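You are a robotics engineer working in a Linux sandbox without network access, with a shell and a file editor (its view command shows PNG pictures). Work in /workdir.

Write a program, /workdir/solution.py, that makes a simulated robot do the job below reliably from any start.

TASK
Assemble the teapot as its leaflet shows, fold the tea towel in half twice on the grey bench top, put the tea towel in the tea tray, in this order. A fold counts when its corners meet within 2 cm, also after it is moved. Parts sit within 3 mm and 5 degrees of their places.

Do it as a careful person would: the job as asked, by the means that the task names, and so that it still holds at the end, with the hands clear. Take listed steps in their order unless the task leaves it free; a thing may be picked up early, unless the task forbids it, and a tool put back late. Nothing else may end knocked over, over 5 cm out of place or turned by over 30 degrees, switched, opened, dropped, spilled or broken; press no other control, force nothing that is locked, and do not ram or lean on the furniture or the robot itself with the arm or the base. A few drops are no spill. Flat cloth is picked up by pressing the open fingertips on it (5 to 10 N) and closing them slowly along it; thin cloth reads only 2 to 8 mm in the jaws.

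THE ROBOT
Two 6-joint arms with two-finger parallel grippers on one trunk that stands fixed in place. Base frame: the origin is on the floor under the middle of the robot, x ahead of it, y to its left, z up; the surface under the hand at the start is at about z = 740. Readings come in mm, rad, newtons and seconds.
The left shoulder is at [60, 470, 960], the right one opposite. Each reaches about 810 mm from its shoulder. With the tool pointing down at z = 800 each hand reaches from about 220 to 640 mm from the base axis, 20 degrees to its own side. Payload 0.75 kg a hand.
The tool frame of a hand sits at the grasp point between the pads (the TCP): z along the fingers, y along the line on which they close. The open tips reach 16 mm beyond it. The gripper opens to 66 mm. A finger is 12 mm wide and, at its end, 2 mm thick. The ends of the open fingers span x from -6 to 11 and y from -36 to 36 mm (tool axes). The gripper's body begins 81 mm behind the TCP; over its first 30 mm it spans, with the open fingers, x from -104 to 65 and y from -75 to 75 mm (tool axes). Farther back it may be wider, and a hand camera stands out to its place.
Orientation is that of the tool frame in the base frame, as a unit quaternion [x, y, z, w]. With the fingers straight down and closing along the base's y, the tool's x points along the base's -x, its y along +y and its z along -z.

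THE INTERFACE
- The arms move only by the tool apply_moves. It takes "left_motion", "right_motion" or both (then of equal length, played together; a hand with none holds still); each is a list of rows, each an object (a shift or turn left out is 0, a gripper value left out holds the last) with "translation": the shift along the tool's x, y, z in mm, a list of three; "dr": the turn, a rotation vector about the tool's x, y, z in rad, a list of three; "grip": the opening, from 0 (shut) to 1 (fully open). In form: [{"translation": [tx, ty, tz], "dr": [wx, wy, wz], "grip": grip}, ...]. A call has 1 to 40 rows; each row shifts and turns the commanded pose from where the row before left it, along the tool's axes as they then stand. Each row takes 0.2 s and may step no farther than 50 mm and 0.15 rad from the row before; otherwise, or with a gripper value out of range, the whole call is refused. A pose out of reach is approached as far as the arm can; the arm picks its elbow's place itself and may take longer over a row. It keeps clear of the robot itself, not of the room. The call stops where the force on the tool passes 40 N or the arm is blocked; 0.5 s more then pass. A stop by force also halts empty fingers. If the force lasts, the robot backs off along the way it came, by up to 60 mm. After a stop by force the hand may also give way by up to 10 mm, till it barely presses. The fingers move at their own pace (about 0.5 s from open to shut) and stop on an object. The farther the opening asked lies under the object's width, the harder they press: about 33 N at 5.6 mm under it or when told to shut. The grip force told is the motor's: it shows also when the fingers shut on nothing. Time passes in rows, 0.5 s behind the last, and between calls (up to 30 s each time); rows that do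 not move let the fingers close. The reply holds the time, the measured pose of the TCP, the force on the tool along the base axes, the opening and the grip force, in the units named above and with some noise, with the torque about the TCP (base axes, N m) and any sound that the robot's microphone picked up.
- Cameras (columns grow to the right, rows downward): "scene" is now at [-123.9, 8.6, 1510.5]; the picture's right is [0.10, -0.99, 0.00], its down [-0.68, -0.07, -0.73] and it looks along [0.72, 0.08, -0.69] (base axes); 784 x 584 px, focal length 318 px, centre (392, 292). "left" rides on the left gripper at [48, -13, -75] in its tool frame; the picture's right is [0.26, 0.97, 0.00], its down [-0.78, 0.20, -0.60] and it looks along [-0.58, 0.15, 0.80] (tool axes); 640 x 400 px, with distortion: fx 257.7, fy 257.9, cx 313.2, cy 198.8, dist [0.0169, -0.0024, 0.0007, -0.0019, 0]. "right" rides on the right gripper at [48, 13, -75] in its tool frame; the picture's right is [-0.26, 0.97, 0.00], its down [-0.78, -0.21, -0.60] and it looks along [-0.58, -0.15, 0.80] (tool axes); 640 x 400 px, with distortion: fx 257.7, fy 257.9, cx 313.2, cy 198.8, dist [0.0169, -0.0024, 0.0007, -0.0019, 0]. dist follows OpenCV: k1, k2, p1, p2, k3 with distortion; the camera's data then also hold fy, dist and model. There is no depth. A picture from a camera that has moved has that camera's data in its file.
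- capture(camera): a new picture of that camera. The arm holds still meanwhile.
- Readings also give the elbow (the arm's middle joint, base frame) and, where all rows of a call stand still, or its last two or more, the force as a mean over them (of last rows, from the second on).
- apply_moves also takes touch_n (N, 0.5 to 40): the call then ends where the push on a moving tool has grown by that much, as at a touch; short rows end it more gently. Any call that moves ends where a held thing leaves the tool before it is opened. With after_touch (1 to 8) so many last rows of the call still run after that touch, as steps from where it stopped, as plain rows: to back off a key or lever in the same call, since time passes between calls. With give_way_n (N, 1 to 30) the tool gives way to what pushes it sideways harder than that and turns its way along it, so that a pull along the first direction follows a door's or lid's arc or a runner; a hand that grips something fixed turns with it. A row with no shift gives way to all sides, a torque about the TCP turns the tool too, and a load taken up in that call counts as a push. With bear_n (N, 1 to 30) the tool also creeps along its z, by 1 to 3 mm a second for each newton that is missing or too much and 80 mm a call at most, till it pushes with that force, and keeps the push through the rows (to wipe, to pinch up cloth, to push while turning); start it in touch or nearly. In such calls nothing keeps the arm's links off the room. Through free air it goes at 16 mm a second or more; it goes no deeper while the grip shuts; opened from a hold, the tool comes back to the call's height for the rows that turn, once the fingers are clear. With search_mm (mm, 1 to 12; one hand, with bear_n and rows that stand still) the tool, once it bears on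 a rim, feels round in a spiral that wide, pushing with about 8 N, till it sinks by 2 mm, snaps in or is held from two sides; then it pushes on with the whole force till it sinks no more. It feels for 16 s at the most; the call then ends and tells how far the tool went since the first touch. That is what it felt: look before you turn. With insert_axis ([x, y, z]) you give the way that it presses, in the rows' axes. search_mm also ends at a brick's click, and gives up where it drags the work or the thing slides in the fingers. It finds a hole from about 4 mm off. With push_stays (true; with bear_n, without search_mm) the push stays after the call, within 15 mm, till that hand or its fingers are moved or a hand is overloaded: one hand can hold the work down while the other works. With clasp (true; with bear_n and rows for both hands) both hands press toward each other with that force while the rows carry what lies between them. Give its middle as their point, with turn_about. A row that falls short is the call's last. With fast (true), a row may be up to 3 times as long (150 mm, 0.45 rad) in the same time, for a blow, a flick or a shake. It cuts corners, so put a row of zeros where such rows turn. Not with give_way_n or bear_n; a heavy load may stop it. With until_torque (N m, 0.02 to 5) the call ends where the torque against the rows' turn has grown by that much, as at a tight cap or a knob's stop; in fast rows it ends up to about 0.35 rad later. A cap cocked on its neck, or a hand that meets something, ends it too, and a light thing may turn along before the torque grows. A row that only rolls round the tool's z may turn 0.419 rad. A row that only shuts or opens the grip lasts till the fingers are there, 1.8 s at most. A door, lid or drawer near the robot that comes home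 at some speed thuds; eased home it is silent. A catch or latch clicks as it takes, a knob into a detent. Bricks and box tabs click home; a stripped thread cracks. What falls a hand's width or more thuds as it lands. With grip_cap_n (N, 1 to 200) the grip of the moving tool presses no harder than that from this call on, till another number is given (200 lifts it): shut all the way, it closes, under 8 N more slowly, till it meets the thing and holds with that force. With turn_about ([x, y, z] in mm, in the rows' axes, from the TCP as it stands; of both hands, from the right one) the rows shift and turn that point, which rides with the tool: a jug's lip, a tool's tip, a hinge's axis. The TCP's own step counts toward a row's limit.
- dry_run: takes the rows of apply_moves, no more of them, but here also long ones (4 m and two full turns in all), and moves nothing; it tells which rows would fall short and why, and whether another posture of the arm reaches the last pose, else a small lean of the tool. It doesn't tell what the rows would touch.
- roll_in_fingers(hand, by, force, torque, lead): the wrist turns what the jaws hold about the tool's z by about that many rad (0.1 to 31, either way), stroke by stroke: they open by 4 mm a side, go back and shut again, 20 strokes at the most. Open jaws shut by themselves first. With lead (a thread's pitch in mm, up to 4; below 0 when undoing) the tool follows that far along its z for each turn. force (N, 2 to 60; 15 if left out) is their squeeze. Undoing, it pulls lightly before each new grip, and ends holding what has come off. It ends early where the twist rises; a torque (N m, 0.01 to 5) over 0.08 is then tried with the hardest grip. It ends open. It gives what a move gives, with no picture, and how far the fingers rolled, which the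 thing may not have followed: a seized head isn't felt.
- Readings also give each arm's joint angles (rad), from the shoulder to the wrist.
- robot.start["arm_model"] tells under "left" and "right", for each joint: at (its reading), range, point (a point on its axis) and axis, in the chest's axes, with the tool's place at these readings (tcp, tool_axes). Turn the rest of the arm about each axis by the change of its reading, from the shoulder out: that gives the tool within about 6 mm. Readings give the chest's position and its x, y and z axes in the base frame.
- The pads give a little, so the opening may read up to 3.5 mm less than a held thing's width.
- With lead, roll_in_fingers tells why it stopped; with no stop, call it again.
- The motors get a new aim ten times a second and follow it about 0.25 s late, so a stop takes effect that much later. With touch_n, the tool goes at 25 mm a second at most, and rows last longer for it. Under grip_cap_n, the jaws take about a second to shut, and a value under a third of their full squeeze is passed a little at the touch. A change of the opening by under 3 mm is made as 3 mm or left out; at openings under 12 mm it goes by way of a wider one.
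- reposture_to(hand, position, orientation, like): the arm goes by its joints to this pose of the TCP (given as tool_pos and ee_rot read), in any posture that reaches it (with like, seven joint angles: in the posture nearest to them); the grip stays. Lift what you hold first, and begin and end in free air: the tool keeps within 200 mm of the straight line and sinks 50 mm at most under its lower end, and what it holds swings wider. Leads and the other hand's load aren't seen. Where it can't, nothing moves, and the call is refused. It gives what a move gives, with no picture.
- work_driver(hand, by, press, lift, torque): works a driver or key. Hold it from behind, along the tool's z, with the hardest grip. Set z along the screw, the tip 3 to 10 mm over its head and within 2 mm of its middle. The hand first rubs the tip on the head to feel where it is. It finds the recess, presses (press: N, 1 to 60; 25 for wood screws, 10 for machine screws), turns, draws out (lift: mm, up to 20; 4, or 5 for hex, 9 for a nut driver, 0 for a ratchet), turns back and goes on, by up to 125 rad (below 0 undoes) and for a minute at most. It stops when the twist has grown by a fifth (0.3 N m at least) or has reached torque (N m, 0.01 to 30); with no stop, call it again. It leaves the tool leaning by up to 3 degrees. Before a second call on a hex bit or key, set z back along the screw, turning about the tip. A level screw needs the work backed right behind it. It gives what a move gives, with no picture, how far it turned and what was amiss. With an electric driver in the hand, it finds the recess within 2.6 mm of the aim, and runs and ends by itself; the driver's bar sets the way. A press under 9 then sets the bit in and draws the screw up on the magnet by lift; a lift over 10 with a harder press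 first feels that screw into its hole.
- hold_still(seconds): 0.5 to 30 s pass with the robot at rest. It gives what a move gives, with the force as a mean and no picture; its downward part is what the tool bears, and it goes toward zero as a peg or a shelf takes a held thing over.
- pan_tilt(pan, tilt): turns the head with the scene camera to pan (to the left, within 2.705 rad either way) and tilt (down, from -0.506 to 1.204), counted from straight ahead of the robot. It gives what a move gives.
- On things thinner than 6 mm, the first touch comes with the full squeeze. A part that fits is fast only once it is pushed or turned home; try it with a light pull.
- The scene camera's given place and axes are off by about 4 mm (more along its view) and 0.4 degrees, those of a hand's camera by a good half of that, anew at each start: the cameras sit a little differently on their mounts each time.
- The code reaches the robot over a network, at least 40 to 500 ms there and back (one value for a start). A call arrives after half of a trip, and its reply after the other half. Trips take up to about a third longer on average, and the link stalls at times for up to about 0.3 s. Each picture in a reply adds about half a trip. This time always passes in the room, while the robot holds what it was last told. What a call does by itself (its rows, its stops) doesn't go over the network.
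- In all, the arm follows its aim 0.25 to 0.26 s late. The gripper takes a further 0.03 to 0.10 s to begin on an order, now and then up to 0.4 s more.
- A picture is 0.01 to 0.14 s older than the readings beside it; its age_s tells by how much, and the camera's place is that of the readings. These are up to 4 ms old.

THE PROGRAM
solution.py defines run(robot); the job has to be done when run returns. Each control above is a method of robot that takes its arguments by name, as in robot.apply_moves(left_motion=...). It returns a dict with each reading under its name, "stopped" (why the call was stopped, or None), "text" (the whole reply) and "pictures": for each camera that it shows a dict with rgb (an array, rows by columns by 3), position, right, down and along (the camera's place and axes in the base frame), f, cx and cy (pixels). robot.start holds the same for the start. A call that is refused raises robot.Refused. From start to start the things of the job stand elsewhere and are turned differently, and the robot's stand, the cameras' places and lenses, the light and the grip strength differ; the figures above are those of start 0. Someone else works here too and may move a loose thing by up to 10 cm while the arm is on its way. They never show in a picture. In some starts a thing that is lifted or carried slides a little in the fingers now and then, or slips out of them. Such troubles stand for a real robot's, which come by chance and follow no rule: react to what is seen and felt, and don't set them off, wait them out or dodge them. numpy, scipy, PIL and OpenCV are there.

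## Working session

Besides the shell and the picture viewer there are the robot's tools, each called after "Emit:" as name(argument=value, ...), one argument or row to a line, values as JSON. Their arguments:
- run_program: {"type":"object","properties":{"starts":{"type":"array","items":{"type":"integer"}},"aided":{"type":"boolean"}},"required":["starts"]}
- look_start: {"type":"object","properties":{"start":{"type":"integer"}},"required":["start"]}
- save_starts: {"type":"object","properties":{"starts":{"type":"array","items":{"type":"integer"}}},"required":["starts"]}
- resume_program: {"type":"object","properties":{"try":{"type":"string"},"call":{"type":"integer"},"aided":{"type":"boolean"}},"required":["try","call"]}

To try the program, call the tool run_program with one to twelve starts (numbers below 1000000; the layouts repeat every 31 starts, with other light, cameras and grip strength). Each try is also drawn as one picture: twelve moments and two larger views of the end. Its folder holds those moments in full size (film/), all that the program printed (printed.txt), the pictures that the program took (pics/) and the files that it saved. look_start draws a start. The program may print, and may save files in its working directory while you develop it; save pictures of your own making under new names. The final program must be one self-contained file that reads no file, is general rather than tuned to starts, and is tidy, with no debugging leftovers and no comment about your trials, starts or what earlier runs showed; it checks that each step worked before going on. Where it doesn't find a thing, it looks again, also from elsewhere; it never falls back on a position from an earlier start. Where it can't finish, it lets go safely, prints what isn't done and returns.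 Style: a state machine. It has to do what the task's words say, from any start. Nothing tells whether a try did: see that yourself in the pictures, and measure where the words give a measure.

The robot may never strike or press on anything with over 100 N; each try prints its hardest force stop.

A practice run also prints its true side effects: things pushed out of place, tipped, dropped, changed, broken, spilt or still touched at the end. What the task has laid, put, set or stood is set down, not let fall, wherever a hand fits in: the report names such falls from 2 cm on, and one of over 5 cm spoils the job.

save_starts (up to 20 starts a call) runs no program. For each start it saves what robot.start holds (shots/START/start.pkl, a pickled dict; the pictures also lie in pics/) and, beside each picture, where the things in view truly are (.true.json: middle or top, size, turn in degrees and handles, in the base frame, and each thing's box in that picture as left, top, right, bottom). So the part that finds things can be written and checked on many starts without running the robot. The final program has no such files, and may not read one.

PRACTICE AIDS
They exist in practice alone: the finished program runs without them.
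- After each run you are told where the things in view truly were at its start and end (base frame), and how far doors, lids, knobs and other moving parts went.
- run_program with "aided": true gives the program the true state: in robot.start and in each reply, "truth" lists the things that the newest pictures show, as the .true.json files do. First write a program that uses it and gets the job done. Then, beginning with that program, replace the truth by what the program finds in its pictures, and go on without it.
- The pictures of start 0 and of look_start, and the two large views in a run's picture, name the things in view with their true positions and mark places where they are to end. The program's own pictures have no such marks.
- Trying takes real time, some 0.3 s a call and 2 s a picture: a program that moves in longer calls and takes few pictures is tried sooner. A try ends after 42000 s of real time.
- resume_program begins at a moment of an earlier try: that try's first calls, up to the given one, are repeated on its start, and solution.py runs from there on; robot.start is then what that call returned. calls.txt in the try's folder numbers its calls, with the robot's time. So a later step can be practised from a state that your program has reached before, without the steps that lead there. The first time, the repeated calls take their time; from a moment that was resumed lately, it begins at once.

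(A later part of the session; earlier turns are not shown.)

```bash
cd /workdir && cat src/20_view.py src/30_parts.py src/40_calib.py
```

```text
# ---------------------------------------------------------------- pictures

# A finger's edges as the hand camera sees them, and its hull; y counts outward from its pad.
FINGER_EDGES = np.array([[[7.3, 0.0, 15.6], [1.3, -0.1, 15.5]],
                         [[-1.8, 0.2, 12.5], [-22.26, 5.91, -43.5]],
                         [[9.44, 2.83, 13.5], [15.83, 16.83, -18.5]]])
FINGER_HULLS = [np.array([[9.3, 0, 15.6], [-0.7, 0, 15.6], [9.3, 2.5, 15.6], [-28, 7, -58], [19, 24, -35],
                          [5, 34, -62]]),
                np.array([[19, 8, -31], [21, 23, -33], [17, 34, -35], [8, 44, -46], [-25, 60, -66], [-25, 20, -66]])]


def on_fingers(points, opening):
    """Points of one finger, placed on both in the tool frame."""
    return [(points + [0, opening / 2, 0]) * [1, sign, 1] for sign in (1, -1)]


class View:
    """A picture with the pose of its camera; a hand's picture follows that arm's calibration."""

    def __init__(self, picture, arm=None, joints=None):
        self.rgb = picture["rgb"]
        self.focal = np.array([picture["f"], picture.get("fy", picture["f"])])
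        self.centre = np.array([picture["cx"], picture["cy"]])
        self.distortion = np.array(picture.get("dist", np.zeros(5)), float)
        self.arm = arm
        hidden = np.pad(np.zeros(np.subtract(self.rgb.shape[:2], 2), np.uint8), 1, constant_values=1)
        if arm:
            self.joints = arm.joints if joints is None else joints
            self.follow_arm()
            for hull in FINGER_HULLS:
                for points in on_fingers(hull, arm.opening):
                    pixels = self.lens((points - arm.mount[0]) @ arm.mount[1]).astype(np.int32)
                    cv2.fillConvexPoly(hidden, cv2.convexHull(pixels), 1)
        else:
            axes = np.column_stack([picture[key] for key in ("right", "down", "along")])
            self.given = np.array(picture["position"], float), rot(rotvec(axes))
            self.correct(np.zeros(6))
        self.clear = cv2.dilate(hidden, np.ones((9, 9))) == 0
        self.smooth = cv2.GaussianBlur(self.rgb.astype(np.float32) + 25, (0, 0), 0.7)
        self.tone = np.log(self.smooth)
        slope = cv2.Sobel(self.tone, -1, 1, 0) + 1j * cv2.Sobel(self.tone, -1, 0, 1)
        # The direction across the edges at each pixel, as a complex number with its angle doubled.
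        self.grain = (slope ** 2).sum(2) / ((abs(slope) ** 2).sum(2) + 0.05)
        # Lightness, red over green and green over blue, each against the bare bench.
        self.colour = (self.tone - self.bench_tone()) @ np.float32([[1 / 3, 1, 0], [1 / 3, -1, 1], [1 / 3, 0, -1]])

    def follow_arm(self):
        point, axes = self.tool = self.arm.forward(self.joints + self.arm.offset)
        self.eye, self.axes = point + axes @ self.arm.mount[0], axes @ self.arm.mount[1]

    def correct(self, error):
        """Shift and turn the scene camera from its given pose, along its own axes."""
        point, axes = self.given
        self.error, self.eye, self.axes = error, point + axes @ error[:3], axes @ rot(error[3:])

    def lens(self, points):
        """Pixels of points given in the camera's frame."""
        k1, k2, p1, p2, _ = self.distortion
        x, y = np.moveaxis(points[..., :2] / np.maximum(points[..., 2:], 1), -1, 0)
        r2 = np.minimum(x * x + y * y, 4)
        gain = 1 + k1 * r2 + k2 * r2 * r2 + np.clip(2 * p1 * y + 2 * p2 * x, -0.1, 0.1)
        return np.stack([x * gain + p2 * r2, y * gain + p1 * r2], -1) * self.focal + self.centre

    def project(self, points):
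        return self.lens((points - self.eye) @ self.axes)

    def cast(self, pixel, z):
        """The point at height z that a pixel shows."""
        ideal = cv2.undistortPoints(((pixel - self.centre) / self.focal).reshape(1, 1, 2), np.eye(3), self.distortion)
        ray = self.axes @ np.append(ideal, 1)
        return self.eye + ray * (z - self.eye[2]) / min(ray[2], -0.05)

    def sample(self, image, pixels):
        x, y = np.moveaxis(np.rint(pixels).astype(int), -1, 0)
        return image[np.clip(y, 0, image.shape[0] - 1), np.clip(x, 0, image.shape[1] - 1)]

    def shows(self, points):
        return self.sample(self.clear, self.project(points))

    def bench_tone(self):
        pixels = self.project(np.mgrid[260:880:10, -480:560:10, BENCH:BENCH + 1].reshape(3, -1).T)
        tones = self.sample(self.tone, pixels[self.sample(self.clear, pixels)])
        grey = tones[abs(tones[:, 0] - tones[:, 1] - 0.05) < 0.2]
        return np.median(grey if len(grey) > 20 else self.tone[self.clear], axis=0)

    def nearest_edges(self, pixels, normals, reach):
        """How far along each normal the likeliest edge lies, and its weight from 0 to 1."""
        steps = np.arange(-reach - 1, reach + 1.01, 0.5)
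        shades = 0
        for side in (-1, 0, 1):
            spots = (pixels + side * normals[:, ::-1] * [1, -1])[:, None] + normals[:, None] * steps[:, None]
            shades += cv2.remap(self.smooth, spots.astype(np.float32), None, cv2.INTER_CUBIC,
                                borderMode=cv2.BORDER_REPLICATE)
        slope = length((shades[:, 2:] - shades[:, :-2]) / shades.mean(1, keepdims=True))
        before, peak, after, steps = slope[:, :-2], slope[:, 1:-1], slope[:, 2:], steps[2:-2]
        merit = np.sqrt(peak) * ((peak >= before) & (peak > after)) * np.exp(-(steps / reach) ** 2)
        best = np.arange(len(pixels)), merit.argmax(1)
        fine = 0.25 * (after - before)[best] / ((2 * peak - before - after)[best] + 1e-9)
        return steps[best[1]] + np.clip(fine, -0.5, 0.5), np.minimum(peak[best] / 0.1, 1) * (merit[best] > 0)


def normals_of(pixels, ahead):
    return unit((ahead - pixels)[:, ::-1] * [1, -1])


def calibrate_mount(arm, pictures):
    """Find where the camera sits on the hand from the fingers, which stay put in all its pictures."""
    view = View({**pictures[0], "rgb": np.mean([picture["rgb"] for picture in pictures], axis=0)}, arm)
    start, end = np.concatenate(on_fingers(FINGER_EDGES, arm.opening)).transpose(1, 0, 2)
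    shares = np.linspace(0, 1, 14)[:, None, None]
    points, ahead = [(start + (end - start) * t).reshape(-1, 3) for t in (shares, shares + 0.01)]
    place, axes = arm.mount

    def mount(change):
        return place + 2 * change[:3], rot(0.25 * DEG * change[3:]) @ axes

    def project(spots, change):
        return view.lens((spots - mount(change)[0]) @ mount(change)[1])

    change = np.zeros(6)
    for reach in (22, 10, 4, 2):
        pixels = project(points, change)
        normals = normals_of(pixels, project(ahead, change))
        gaps, weights = view.nearest_edges(pixels, normals, reach)
        weights *= ((pixels > 3) & (pixels < np.array(view.rgb.shape[1::-1]) - 4)).all(1)
        change = least_squares(
            lambda c: np.append((((project(points, c) - pixels) * normals).sum(1) - gaps) * weights, 0.3 * c),
            change, loss="soft_l1", f_scale=0.15 * reach).x
    dbg("mount", arm.side, change, np.median(abs(gaps)))  #DBG
    arm.mount = mount(change)
# ---------------------------------------------------------------- the teapot's parts

class Part:
    """A round part, given by its section (radius, height) and recognised by outline and colour.

    creases: corners of the section that show as lines even where they are no silhouette.
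    patches: circles (radius, height) on it, each with its colour against the bench.
    """

    def __init__(self, name, section, creases, patches):
        self.name, self.creases, self.patches = name, creases, patches
        self.section = np.array(section, float)
        self.radius, self.height = self.section.max(0)
        solid = np.zeros((420, 280), np.uint8)
        cv2.fillPoly(solid, [np.rint((self.section + [0, 2]) * 4).astype(np.int32)], 1)
        self.solid = cv2.erode(solid, np.ones((3, 3))) > 0

    def hides(self, points, eye):
        """Which of the points the part hides from the eye, all in its own frame."""
        rays = unit(eye - points)
        first = np.maximum(((UP * self.height / 2 - points) * rays).sum(1) - 70, 1.2)
        spots = points[:, None] + rays[:, None] * (first[:, None] + np.arange(140))[..., None]
        return self.solid[np.clip(spots[..., 2] * 4 + 8.5, 0, 419).astype(int),
                          np.minimum(length(spots[..., :2]) * 4 + 0.5, 279).astype(int)].any(1)

    def outline(self, eye, step):
        """Points on the lines that show from the eye, and points just ahead of them on those lines."""
        far = length(eye[:2]) + 1e-6
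        sides = np.roll(self.section, -1, 0) - self.section
        found = []
        for index, (r, z) in enumerate(self.section):
            (dr0, dz0), (dr, dz) = sides[index - 1], sides[index]
            if r == 0:
                continue
            angles = np.linspace(-np.pi, np.pi, int(2 * np.pi * r / step) + 4, endpoint=False)
            below, above = [b * (far * np.cos(angles) - r) > a * (eye[2] - z) for a, b in ((dr0, dz0), (dr, dz))]
            shown = (below != above) & (dr0 * dz > dz0 * dr) | below & above & (index in self.creases)
            found += [[(r, z, angle), (r, z, angle + 0.01)] for angle in angles[shown]]
            cosine = (r + dr / dz * (eye[2] - z)) / far if dz > 0 else 1
            count = int(np.hypot(dr, dz) / step + 0.5) if abs(cosine) < 0.95 else 0
            found += [[(r + dr * t, z + dz * t, sign * np.arccos(cosine)) for t in ((k + 0.5) / count, (k + 0.6) / count)]
                      for k in range(count) for sign in (1, -1)]
        r, z, angle = np.array(found).T
        points, ahead = np.stack([r * np.cos(angle + bearing(eye)), r * np.sin(angle + bearing(eye)), z], -1)
        shown = ~self.hides(points, eye)
        return points[shown], ahead[shown]

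    def swatches(self, eye):
        """Visible points on the patches, and their colours."""
        circle = np.array([direction(angle) for angle in np.arange(12) * 30 * DEG])
        points = np.concatenate([r * circle + z * UP for r, z, _ in self.patches])
        colours = np.repeat([colour for _, _, colour in self.patches], len(circle), axis=0)
        shown = ~self.hides(points, eye)
        return points[shown], colours[shown]


BLACK, STEEL, WHITE = (-0.87, 0.02, 0.0), (-0.35, 0.0, -0.01), (0.38, 0.02, 0.04)
GREEN, CREAM = (-0.83, -0.22, 0.19), (0.19, 0.07, 0.26)
BASE = Part("warmer base",
            [(0, 0), (59.9, 0), (59.9, 4.5), (58.4, 6), (45, 6), (45, 11.5), (43.5, 13), (41, 13), (41, 6), (28, 6),
             (28, 11), (26, 11), (24.6, 9.5), (24.6, 6), (0, 6)],
            [6, 7, 10, 11], [(55, 6, BLACK), (34, 6, BLACK)])
DISH = Part("candle dish", [(0, 0), (23.9, 0), (23.9, 13), (21.1, 13), (19.6, 11.5), (19.6, 4), (0, 4)],
            [2, 4, 5], [(22.5, 13, GREEN), (12, 4, GREEN)])
TEALIGHT = Part("tealight", [(0, 0), (19, 0), (18.5, 16), (0, 16)], [2], [(11, 16, WHITE)])
RING = Part("warmer ring", [(45.6, 1.5), (47, 0), (48.9, 0), (48.9, 45), (47.1, 45), (45.6, 43.5)],
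            [3, 5], [(49, 22, STEEL), (45.5, 30, STEEL)])
TEAPOT = Part("teapot",
              [(0, 0), (45, 0), (45, 6), (51.4, 6), (60.3, 22.9), (61.4, 39.5), (60.8, 50.6), (53.2, 67.5),
               (40, 75.4), (28.9, 80.2), (28.9, 92), (25.9, 92), (25.9, 78.2), (50, 50), (40, 10), (0, 10)],
              [9], [(47, 71.5, CREAM), (57, 60, CREAM)])
STRAINER = Part("strainer",
                [(0, 0), (24.4, 0), (24.4, 55.7), (29, 55.7), (29, 66), (28, 67), (22.4, 67), (21, 65.5), (21, 3),
                 (0, 3)],
                [4, 7], [(24.4, 25, STEEL), (21, 50, BLACK), (29, 61, STEEL)])
LID = Part("lid",
           [(0, 0), (19, 0), (19, 8), (29.8, 8), (29.8, 10), (25.7, 14), (8.7, 14), (8.7, 28.6), (5.4, 32), (0, 32)],
           [6], [(20, 14, CREAM), (4, 32, GREEN)])
PARTS = [BASE, DISH, TEALIGHT, RING, TEAPOT, STRAINER, LID]
UPRIGHT = np.eye(3)
GOOD_MATCH, FAIR_MATCH = 0.42, 0.27


class Sighting:
    """A part's pose as one picture shows it. screens holds the poses of parts that may hide it."""

    def __init__(self, view, part, pose, screens=None):
        self.view, self.part, self.screens = view, part, screens or {}
        self.eye, self.camera_axes = view.eye, view.axes
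        self.foot, self.axes = pose
        self.merit = self.share = 0.0

    @property
    def distance(self):
        return length(self.view.eye - self.foot)

    @property
    def tilt(self):
        return np.arccos(min(self.axes[2, 2], 1))

    def unscreened(self, points):
        shown = np.ones(len(points), bool)
        for part, (foot, axes) in self.screens.items():
            if part is not self.part:
                shown &= ~part.hides((points - foot) @ axes, (self.view.eye - foot) @ axes)
        return shown

    def lines(self):
        """The outline's points, their pixels and the normals there."""
        step = max(2 * self.distance / self.view.focal[0], self.part.radius / 12)
        outline = self.part.outline((self.view.eye - self.foot) @ self.axes, step)
        points, ahead = self.foot + np.array(outline) @ self.axes.T
        shown = self.unscreened(points)
        pixels = self.view.project(points[shown])
        return points[shown], pixels, normals_of(pixels, self.view.project(ahead[shown]))

    def search(self, reach):
        """Slide the part to where outline and colours match best, within so many pixels."""
        view = self.view
        points, pixels, normals = self.lines()
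        swatches, colours = self.part.swatches((view.eye - self.foot) @ self.axes)
        swatches = self.foot + swatches @ self.axes.T
        shown = self.unscreened(swatches)
        if len(points) < 10 or not shown.any():
            self.merit = self.share = 0.0
            return self
        shifts = np.mgrid[-reach:reach + 1, -reach:reach + 1].reshape(2, -1, 1).transpose(1, 2, 0)

        def mean_in_view(values, spots):
            clear = view.sample(view.clear, spots)
            return (values * clear).mean(1) / np.maximum(clear.mean(1), 0.45)

        match = view.sample(view.grain, pixels + shifts) * (normals @ [1, -1j]) ** 2
        spots = view.project(swatches[shown]) + shifts
        misfit = length((view.sample(view.colour, spots) - colours[shown]) / ([0.7, 0.22, 0.22] if view.arm else [0.4, 0.13, 0.13]))
        merit = mean_in_view(match.real, pixels + shifts) * np.sqrt(mean_in_view(1 / (1 + misfit ** 2), spots))
        best = merit.argmax()
        self.merit, self.share = merit[best], view.sample(view.clear, pixels + shifts[best]).mean()
        if self.merit > 0 and reach:
            middle = points.mean(0)
            self.foot = self.foot + view.cast(view.project(middle) + shifts[best], middle[2]) - middle
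        return self

    def refine(self, rise=0.3, tip=0.2 * DEG):
        """Fit the outline to the edges. rise and tip: how far height and tilt may be off."""
        view = self.view
        stiffness = np.diag(1 / np.array([20, 20, rise, tip, tip]) ** 2)
        total = np.zeros(5)
        for reach in (4, 3, 3, 2, 2) if self.distance < 300 else (3, 2, 2, 2):
            points, pixels, normals = self.lines()
            clear = view.sample(view.clear, pixels)
            if clear.sum() < 10:
                break
            gaps, weights = view.nearest_edges(pixels, normals, reach)
            weights *= clear * 10 / clear.sum() / (1 + (3 * gaps / reach) ** 2)
            pivot = self.foot + self.axes[:, 2] * self.part.height / 2
            motions = [*np.eye(3), *(np.cross(axis, points - pivot) for axis in np.eye(3)[:2])]
            slopes = np.array([((view.project(points + motion / 1000) - pixels) * normals).sum(1) * 1000
                               for motion in motions])
            step = np.linalg.solve(slopes * weights @ slopes.T + stiffness, slopes * weights @ gaps - stiffness @ total)
            total += step
            turn = rot([*step[3:], 0])
            self.foot, self.axes = pivot + step[:3] + turn @ (self.foot - pivot), turn @ self.axes
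        return self.search(0)

    def crispness(self):
        """The merit, weighed by how exactly the outline lies on edges."""
        _, pixels, normals = self.lines()
        clear = self.view.sample(self.view.clear, pixels)
        if clear.sum() < 10:
            return 0.0
        gaps, weights = self.view.nearest_edges(pixels, normals, 2)
        return self.merit * (weights / (1 + (2 * gaps) ** 2))[clear].mean()


def likeliest(view, part, guesses, reach, stray, screens=None):
    """The best sighting that grows out of these (pose, odds); stray is how far it may move from its guess."""
    def score(pose, odds):
        seen = Sighting(view, part, pose, screens).search(reach).refine(0.6, 0.5 * DEG)
        return (seen.crispness() + 0.04) * odds / (1 + (length(seen.foot - pose[0]) / stray) ** 2), seen

    scores = [score(*guess) for guess in guesses]
    dbg("likeliest", [round(100 * s[0]) for s in scores])  #DBG
    return max(scores, key=lambda scored: scored[0])[1]


def as_held(view, part, hold):
    """The part in the fingers, which may have slid down or swung since it lay there as in hold."""
    tips, axes = tips_of(view.tool), view.tool[1]
    guesses = [((tips + axes @ rot_y(swing * DEG) @ (hold[0] - FINGERTIP) - slide * UP, axes @ rot_y(swing * DEG) @ hold[1]),
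                (0.7 if slide else 1) * (0.6 if swing else 1))
               for slide in (0, 2.5, 5, 8) for swing in (0, -6, 6, -13, 13)]
    return likeliest(view, part, guesses, 5, 3.0)


def scan(view, part):
    """The best match for a part anywhere on the bench."""
    cells = np.mgrid[230:880:80, -720:900:100, BENCH:BENCH + 1].reshape(3, -1).T
    reaches = (60 * view.focal[0] / np.maximum((cells - view.eye) @ view.axes[:, 2], 300)).astype(int)
    found = [Sighting(view, part, (cell, UPRIGHT)).search(reach)
             for cell, reach, shown in zip(cells, reaches, view.shows(cells)) if shown]
    found.sort(key=lambda sighting: -sighting.merit)
    return max((sighting.search(2).refine() for sighting in found[:4]), key=lambda sighting: sighting.merit)
# ---------------------------------------------------------------- calibration

# The readings are truest with the tool pointing down at this place, counted from the shoulder.
MID_RANGE, MID_RANGE_ERROR = np.array([450.0, 0.0, -160.0]), np.array([1.0, 0.0, 0.3])
ARM_SPREAD = np.array([2.5 * DEG] * 6 + [5.0] * 3 + [0.5 * DEG] * 2)
SCENE_SPREAD = np.array([4.0] * 3 + [0.4 * DEG] * 3)


class Calibration:
    """The errors of both arms and of the scene camera, fitted to sightings of the parts and touches of the bench."""

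    def __init__(self, arms, scene, found):
        self.arms, self.scene, self.found = arms, scene, found
        self.sightings, self.touches = [], []
        self.feet = {s.part: s.foot for s in found}
        self.values = np.concatenate([np.zeros(29), *(s.foot[:2] for s in found)])

    def apply(self, values):
        self.values = values
        for arm, error in zip(self.arms, values[:22].reshape(2, 11) * ARM_SPREAD):
            arm.offset, arm.shoulder, arm.stand = error[:6], arm.given_shoulder + error[6:9], rot([*error[9:], 0])
        self.scene.correct(values[22:28] * SCENE_SPREAD)
        self.feet = {part: at_height(spot, BENCH) for part, spot in zip(self.feet, values[29:].reshape(-1, 2))}
        for view in {s.view for s in self.sightings}:
            view.follow_arm()

    def adjust(self):
        sightings = self.found + self.sightings
        seen = np.array([(s.foot + s.axes[:, 2] * s.part.height / 2 - s.eye) @ s.camera_axes for s in sightings])
        rays, ranges = unit(seen), length(seen)
        across = 0.5 + 0.0015 * ranges
        along = 1.5 + 0.002 * ranges ** 2 / [s.part.radius for s in sightings]

        def errors(values):
            self.apply(values)
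            middles = [arm.forward(arm.angles(MID_RANGE, TOOL_DOWN) + arm.offset)[0] - arm.given_shoulder
                       for arm in self.arms]
            gaps = [tips_of(arm.forward(joints + arm.offset))[2] - z for arm, joints, z in self.touches]
            misses = [(self.feet[s.part] + UP * s.part.height / 2 - s.view.eye) @ s.view.axes for s in sightings]
            misses -= seen * (1 + values[28] / 100)
            depth = (misses * rays).sum(1)
            misses = misses / across[:, None] + rays * (depth / along - depth / across)[:, None]
            misses /= (1 + (misses ** 2).sum(1, keepdims=True) / 4) ** 0.3
            return np.concatenate([values[:29], (middles - MID_RANGE - MID_RANGE_ERROR).ravel() / 0.8,
                                   2 * np.arcsinh(np.array(gaps) / 0.6), misses.ravel()])

        self.apply(least_squares(errors, self.values, max_nfev=12).x)

    def sight(self, view, reach, tip):
        view.follow_arm()
        poses = {part: (foot, UPRIGHT) for part, foot in self.feet.items()}
        near = [Sighting(view, part, pose, poses).search(reach) for part, pose in poses.items()
                if length(pose[0] - view.eye) < 650]
        fitted = [s.refine(30, tip) for s in near if s.merit > 0.25 and s.share > 0.7]
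        return [s for s in fitted if s.merit > GOOD_MATCH]

    def add_views(self, views):
        for view in views:
            known = sum(s.view.arm is view.arm for s in self.sightings)
            self.sightings += self.sight(view, 45 if known < 6 else 20, 2 * DEG)
            self.adjust()
        self.sightings = [s for view in views for s in self.sight(view, 10, 0.3 * DEG)]
        self.adjust()
        if any(sum(s.view.arm is arm for s in self.sightings) < 5 for arm in self.arms):
            raise StepFailed("a hand's camera saw too few parts to calibrate its arm")
```

```bash
cd /workdir && cat src/50_bench.py src/60_grasp.py src/70_worker.py
```

```text
# ---------------------------------------------------------------- what stands on the bench

RED, WOOD = (-0.21, 0.77, 0.09), (-0.31, 0.34, 0.33)
TOWEL_SIZE = np.array([282.0, 402.0])
CLOTH = 1.0
TRAY_FLOOR = BENCH + 6
SQUARE = np.array([[-1, -1, 1], [1, -1, 1], [1, 1, 1], [-1, 1, 1]])
TOWEL_SHAPE = SQUARE * [*TOWEL_SIZE / 2, 2]
TRAY_SHAPE = SQUARE * [132, 101, 14]
LEAFLET_SHAPE = np.array([[0, -210, 0], [125, -210, 265], [125, 210, 265], [0, 210, 0]])
# The teapot's handle and spout: distance from its axis toward the handle, and height.
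HANDLE = np.array([(68, 68), (80, 70), (93, 62), (95, 45), (90, 30), (75, 24)])
SPOUT = np.array([(-73, 32), (-81, 50), (-88, 68), (-95, 81)])
# Boxes round the hand, each from its lowest to its highest corner; for a finger, y counts outward from its pad.
FINGER_BOXES = np.array([[(-7, 0, 0), (12, 9, 16)], [(-14, 0, -20), (17, 18, 0)], [(-23, 0, -45), (22, 35, -20)],
                         [(-30, 0, -81), (22, 40, -45)]])
BODY_BOXES = np.array([[(-27, -75, -105), (24, 75, -81)], [(-104, -26, -135), (-30, 26, -95)],
                       [(24, -28, -95), (65, 28, -70)], [(-38, -38, -225), (38, 38, -105)]])
FOREARM_RADIUS = 45
DECK = np.mgrid[172:173, -700:701:25, BENCH:900:30].reshape(3, -1).T


def likeness(view, colour):
    return np.exp(-(((view.colour - colour) / [0.6, 0.22, 0.16]) ** 2).sum(2))


def along_sides(corners, count):
    shares = ((np.arange(count) + 0.5) / count)[:, None, None]
    return (corners + (np.roll(corners, -1, 0) - corners) * shares).reshape(-1, 3)


def inset(corners, point):
    """How far a point lies inside a convex outline whose corners run anticlockwise."""
    inward = np.cross(UP, unit(np.roll(corners, -1, 0) - corners))
    return ((point - corners) * inward).sum(1).min()


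def fit_rectangle(view, image, shape):
    """Where on the bench the shape has the image high inside and low outside: corners and contrast."""
    rim = along_sides(shape, 10)
    inward = np.tile(unit(np.roll(shape, 1, 0) - shape), (10, 1))
    trials = np.mgrid[250:830:30, -720:721:30, -85:90:10].reshape(3, -1).T
    for margin in (30, 12, 6, 4):
        turns = np.array([rot_z(yaw * DEG).T for yaw in trials[:, 2]])
        places = (trials * [1, 1, 0] + BENCH * UP)[:, None]
        inner, outer = [view.sample(image, view.project(places + (rim + inward * side) @ turns))
                        for side in (margin, -margin)]
        contrast = (inner - outer).mean(1)
        best = contrast.argmax()
        trials = trials[best] + np.mgrid[-4:5, -4:5, -4:5].reshape(3, -1).T * [1, 1, 0.3] * margin / 4
    return places[best] + shape @ turns[best], contrast[best]


def handle_bearing(view, foot):
    angles = np.arange(0, 360, 2) * DEG
    match = 0
    for line, colour in ((HANDLE, GREEN), (SPOUT, CREAM)):
        points = np.array([foot + line[:, :1] * direction(angle) + line[:, 1:] * UP for angle in angles])
        beside = ~TEAPOT.hides(points.reshape(-1, 3) - foot + 150 * unit(points.reshape(-1, 3) - view.eye),
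                               view.eye - foot).reshape(len(angles), -1)
        match += ((view.sample(likeness(view, colour), view.project(points)) - 0.3) * beside).sum(1)
    return angles[(match + np.roll(match, 1) + np.roll(match, -1)).argmax()]


def surface(part, handle=0.0):
    """Points all over a part, in its own frame."""
    circle = np.array([direction(angle) for angle in np.arange(0, 360, 20) * DEG])
    points = [r * circle + z * UP for r, z in part.section[:part.section[:, 1].argmax() + 1]] + [[part.height * UP]]
    if part is TEAPOT:
        points += [[(r + 7 * np.sign(r)) * direction(handle) + (z + 7) * UP for r, z in (*HANDLE, *SPOUT)]]
    return np.concatenate(points)


class Bench:
    """Where things were last seen, and how much room they leave."""

    def __init__(self):
        self.feet = {}
        self.handle = 0.0
        self.towel = self.tray = self.leaflet = None

    @property
    def poses(self):
        return {part: (foot, UPRIGHT) for part, foot in self.feet.items()}

    def read_flat_things(self, view):
        paper = np.clip(view.colour[..., 0] / 0.25, 0, 1)
        cloth = cv2.morphologyEx(likeness(view, RED), cv2.MORPH_CLOSE, np.ones((15, 15)))
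        for name, image, shape in (("towel", cloth, TOWEL_SHAPE), ("tray", likeness(view, WOOD), TRAY_SHAPE),
                                   ("leaflet", paper, LEAFLET_SHAPE)):
            corners, contrast = fit_rectangle(view, image, shape)
            dbg(name, corners.mean(0), bearing(corners[3] - corners[0]) / DEG, contrast)  #DBG
            if contrast > 0.2:
                setattr(self, name, corners)

    def on_top(self, point):
        """The point put on the bench, the flat towel or the tray's floor, whichever is there."""
        return at_height(point, TRAY_FLOOR if inset(self.tray, point) > 0 else BENCH + CLOTH * (inset(self.towel, point) > 0))

    def open_spots(self, clearance, *without):
        """Points on the bare bench or well inside the flat towel, so far from every thing."""
        near = cKDTree(self.obstacles(*without)[:, :2])
        return [self.on_top(spot) for spot in np.mgrid[290:620:30, -600:601:30, BENCH:BENCH + 1].reshape(3, -1).T
                if abs(inset(self.towel, spot)) > 45 and inset(self.tray, spot) < 0
                and near.query(spot[:2])[0] > clearance]

    def obstacles(self, *without):
        low, high = self.leaflet[[0, 3]], self.leaflet[[1, 2]]
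        points = [DECK, along_sides(self.tray, 12) + 4 * UP]
        points += [along_sides(low + (high - low) * share, 15)[::2] for share in np.linspace(0, 1, 12)]
        points += [along_sides(self.leaflet, 15)]
        points += [foot + surface(part, self.handle) for part, foot in self.feet.items() if part not in without]
        return np.concatenate(points)


def hand_boxes(opening):
    return np.sort(np.concatenate([*on_fingers(FINGER_BOXES, opening), BODY_BOXES]), axis=1)


def hand_points(pose, opening):
    """Points all over the hand."""
    shares = np.mgrid[0:1:5j, 0:1:7j, 0:1:4j].reshape(3, -1).T
    return pose[0] + np.concatenate([low + (high - low) * shares for low, high in hand_boxes(opening)]) @ pose[1].T


def room(arm, pose, opening, obstacles):
    """The least distance from the hand and forearm to the obstacles."""
    points = (obstacles - pose[0]) @ pose[1]
    gaps = [length(points - np.clip(points, low, high)).min() for low, high in hand_boxes(opening)]
    elbow, wrist = arm.chain(arm.inverse(pose))[:2]
    shares = np.clip((obstacles - elbow) @ (wrist - elbow) / FOREARM ** 2, 0, 1)
    return min(*gaps, length(obstacles - elbow - shares[:, None] * (wrist - elbow)).min() - FOREARM_RADIUS)


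def tool_axes(heading, lean):
    """The fingers point down, leaning toward the heading, and close level across it."""
    return rot_z(heading) @ rot_y(-lean) @ TOOL_DOWN


def route(arm, goal, obstacles, load=None, step=30.0):
    """A path to the goal that rises only as far as needed. load: points of a held thing, in the tool frame."""
    near = cKDTree(obstacles)

    def free(pose):
        return (room(arm, pose, arm.opening, obstacles) > 18
                and (load is None or near.query(pose[0] + load @ pose[1].T)[0].min() > 15))

    line = [arm.pose] + arm.line(goal, step)
    lifts = np.array([next((lift for lift in range(0, 300, 15) if free(raised(pose, lift))), 300) for pose in line])
    lifts = np.minimum(np.maximum.accumulate(lifts), np.maximum.accumulate(lifts[::-1])[::-1])
    lifts = np.max([lifts, np.append(lifts[1:], 0), np.append(0, lifts[:-1])], axis=0)
    path = line[:1]
    for pose in [*map(raised, line, lifts), goal]:
        if length(pose[0] - path[-1][0]) > 0 or pose[1] is not path[-1][1]:
            path += arm.line(pose, 1.4 * step, path[-1])
    return path[1:]
# ---------------------------------------------------------------- holding the parts

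# tips: height of the fingertips' lower corners on the part; aside: their distance from its axis; width: what they close on;
# gap: their opening beforehand; squeeze in N; seat: height of its foot in the finished teapot;
# depth: how far it sinks into its seat; socket: the part that takes it.
Fit = namedtuple("Fit", "tips aside width gap squeeze seat depth socket")
FITS = {DISH: Fit(2.0, 0, 48.0, 64, 25, 6.0, 5, BASE),
        TEALIGHT: Fit(4.0, 0, 38.0, 54, 20, 10.0, 9, DISH),
        RING: Fit(27.0, 47.3, 3.4, 26, 25, 6.0, 7, BASE),
        TEAPOT: Fit(81.0, 0, 57.8, 66, 200, 45.0, 6, RING),
        STRAINER: Fit(53.0, 0, 58.0, 66, 20, 82.0, 55, TEAPOT),
        LID: Fit(16.0, 0, 17.4, 40, 20, 141.0, 8, STRAINER)}
LEANS = np.arange(0, 51, 5) * DEG


def grasp_pose(arm, part, foot, axes):
    fit = FITS[part]
    return tips_at(foot + (fit.tips + 6 * abs(axes[2, 0])) * UP + arm.sign * fit.aside * axes[:, 1], axes)


def vantage(pose):
    """The pose from which the hand's camera sees well what the hand would hold at the given pose."""
    point, axes = pose
    return point - 50 * axes[:, 2] + 20 * unit(at_height(axes[:, 0], 0)), axes


def best_hold(arm, part, foot, lean, obstacles, headings=None):
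    """The handiest tool axes for a part at a place, with their cost; that is infinite if none will do."""
    straight = bearing(foot - arm.shoulder)
    best = np.inf, None
    for heading in straight + np.arange(-135, 136, 15) * DEG if headings is None else headings:
        pose = grasp_pose(arm, part, foot, tool_axes(heading, lean))
        poses = pose, vantage(pose), raised(pose, FITS[part].depth + 20)
        if all(map(arm.reaches, poses)):
            gap = min(room(arm, each, FITS[part].gap, obstacles) for each in poses[:2])
            cost = (lean + 0.2 * abs(wrap(heading - straight))) / DEG + 3 * max(20 - gap, 0)
            if gap > 4 and cost < best[0]:
                best = cost, pose[1]
    return best
# ---------------------------------------------------------------- looking and getting about

class Worker(Rig):
    """The robot with its cameras and what it knows of the bench."""

    def __init__(self, robot):
        super().__init__(robot)
        self.bench = Bench()
        self.scene_error = np.zeros(6)

    def picture(self, camera):
        return self.robot.capture(camera=camera)["pictures"][camera]

    def hand_view(self, arm):
        return dbg_view(self.picture(arm.side), arm)  #DBG
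        return View(self.picture(arm.side), arm)

    def scene_view(self):
        view = View(self.picture("scene"))
        view.correct(self.scene_error)
        return view

    def turn_head(self, attempt):
        self.robot.pan_tilt(pan=(0.05, 0.4, -0.3)[attempt % 3], tilt=0.88)

    def travel(self, arm, goal, part=None, load=None, step=35.0):
        self.follow({arm: route(arm, goal, self.bench.obstacles(part), load, step)})

    def park(self, *arms):
        """Take the hands up and aside, out of the scene camera's way."""
        for arm in arms:
            point = np.array([230, 660 * arm.sign, 1060.0])
            if length(arm.pose[0] - point) > 30:
                lift = np.clip(1000 - arm.pose[0][2], 0, 120)
                back = 0.25 * at_height(arm.shoulder - arm.pose[0], 0) * (length(arm.shoulder - arm.pose[0]) > 450)
                high = at_height(arm.pose[0] + back, max(arm.pose[0][2], 1030))
                self.move(arm, raised(arm.pose, lift), (high, arm.facing(high)), (point, arm.facing(point)), step=40)

    def survey_pictures(self, arm, targets, swing):
        """Pictures of each target from two sides, with the joint angles at which they were taken."""
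        shots = []
        for index, target in enumerate(targets):
            for side, least in ((1, 25), (-1, 50))[::(-1) ** index]:
                heading = bearing(target - arm.shoulder) + side * swing
                for slant in range(least, 70, 5):
                    axes = tool_axes(heading, min(slant - 25, 25) * DEG)
                    eye = at_height(target, 1010) - direction(heading) * (1010 - target[2]) * np.tan(slant * DEG)
                    pose = eye - axes @ arm.mount[0], axes
                    clear_of_arm = length((eye - arm.shoulder)[:2]) > 165
                    if clear_of_arm and arm.reaches(pose) and room(arm, pose, MAX_OPENING, self.bench.obstacles()) > 40:
                        self.travel(arm, pose)
                        shots.append((self.picture(arm.side), arm.joints))
                        break
        self.park(arm)
        return shots

    def feel_bench(self, arm):
        """Touch down lightly at spots far apart; returns the joint angles and the height at each."""
        obstacles = self.bench.obstacles()
        poses = [tips_at(spot, arm.facing(spot)) for spot in self.bench.open_spots(60)]
        poses = [pose for pose in poses if arm.reaches(raised(pose, 60)) and arm.reaches(pose)
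                 and room(arm, pose, MAX_OPENING, obstacles) > 20]
        touches, visited = [], [arm.shoulder * [1, 2, 1]]
        for _ in range(min(4, len(poses))):
            pose = max(poses, key=lambda pose: length(pose[0] - visited).min())
            self.travel(arm, raised(pose, 30))
            self.move(arm, raised(pose, 5), step=5)
            self.press([arm], 8)
            dbg("touch", arm.side, tips_of(pose), tips_of(arm.pose) - tips_of(pose), arm.force)  #DBG
            touches.append((arm, arm.joints, tips_of(pose)[2]))
            visited.append(pose[0])
            self.move(arm, raised(pose, 30), step=10)
        self.park(arm)
        return touches

    def survey(self, attempt):
        """Find everything, and calibrate both arms on the parts."""
        self.grip(self.arms, MAX_OPENING)
        self.park(*self.arms)
        self.turn_head(attempt)
        bench, scene = self.bench, self.scene_view()
        found = [scan(scene, part) for part in PARTS]
        bench.read_flat_things(scene)
        missing = [s.part.name for s in found if s.merit < GOOD_MATCH]
        missing += [name for name in ("towel", "tray", "leaflet") if getattr(bench, name) is None]
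        if missing:
            raise StepFailed("not found: " + ", ".join(missing))
        bench.feet = {s.part: s.foot for s in found}
        bench.handle = handle_bearing(scene, bench.feet[TEAPOT])
        views = []
        for arm in self.arms:
            targets = sorted(bench.feet.values(), key=lambda foot: length(foot - arm.shoulder))[:3 + attempt]
            shots = self.survey_pictures(arm, targets, (35 - 20 * attempt) * DEG)
            if len(shots) < 3:
                raise StepFailed(f"too few places for the {arm.side} hand to look from")
            calibrate_mount(arm, [picture for picture, _ in shots])
            views += [View(picture, arm, joints) for picture, joints in shots]
        calibration = Calibration(self.arms, scene, found)
        calibration.add_views(views)
        for arm in self.arms:
            calibration.touches += self.feel_bench(arm)
        calibration.adjust()
        dbg("cal", [(a.offset / DEG, a.shoulder - a.given_shoulder, rotvec(a.stand) / DEG) for a in self.arms], np.array([tips_of(a.forward(q + a.offset))[2] - z for a, q, z in calibration.touches]))  #DBG
        bench.feet, self.scene_error = calibration.feet, scene.error
        bench.read_flat_things(scene)
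        dbg("handle", bench.handle / DEG - 360, [(p.name, f[:2]) for p, f in bench.feet.items()])  #DBG
```

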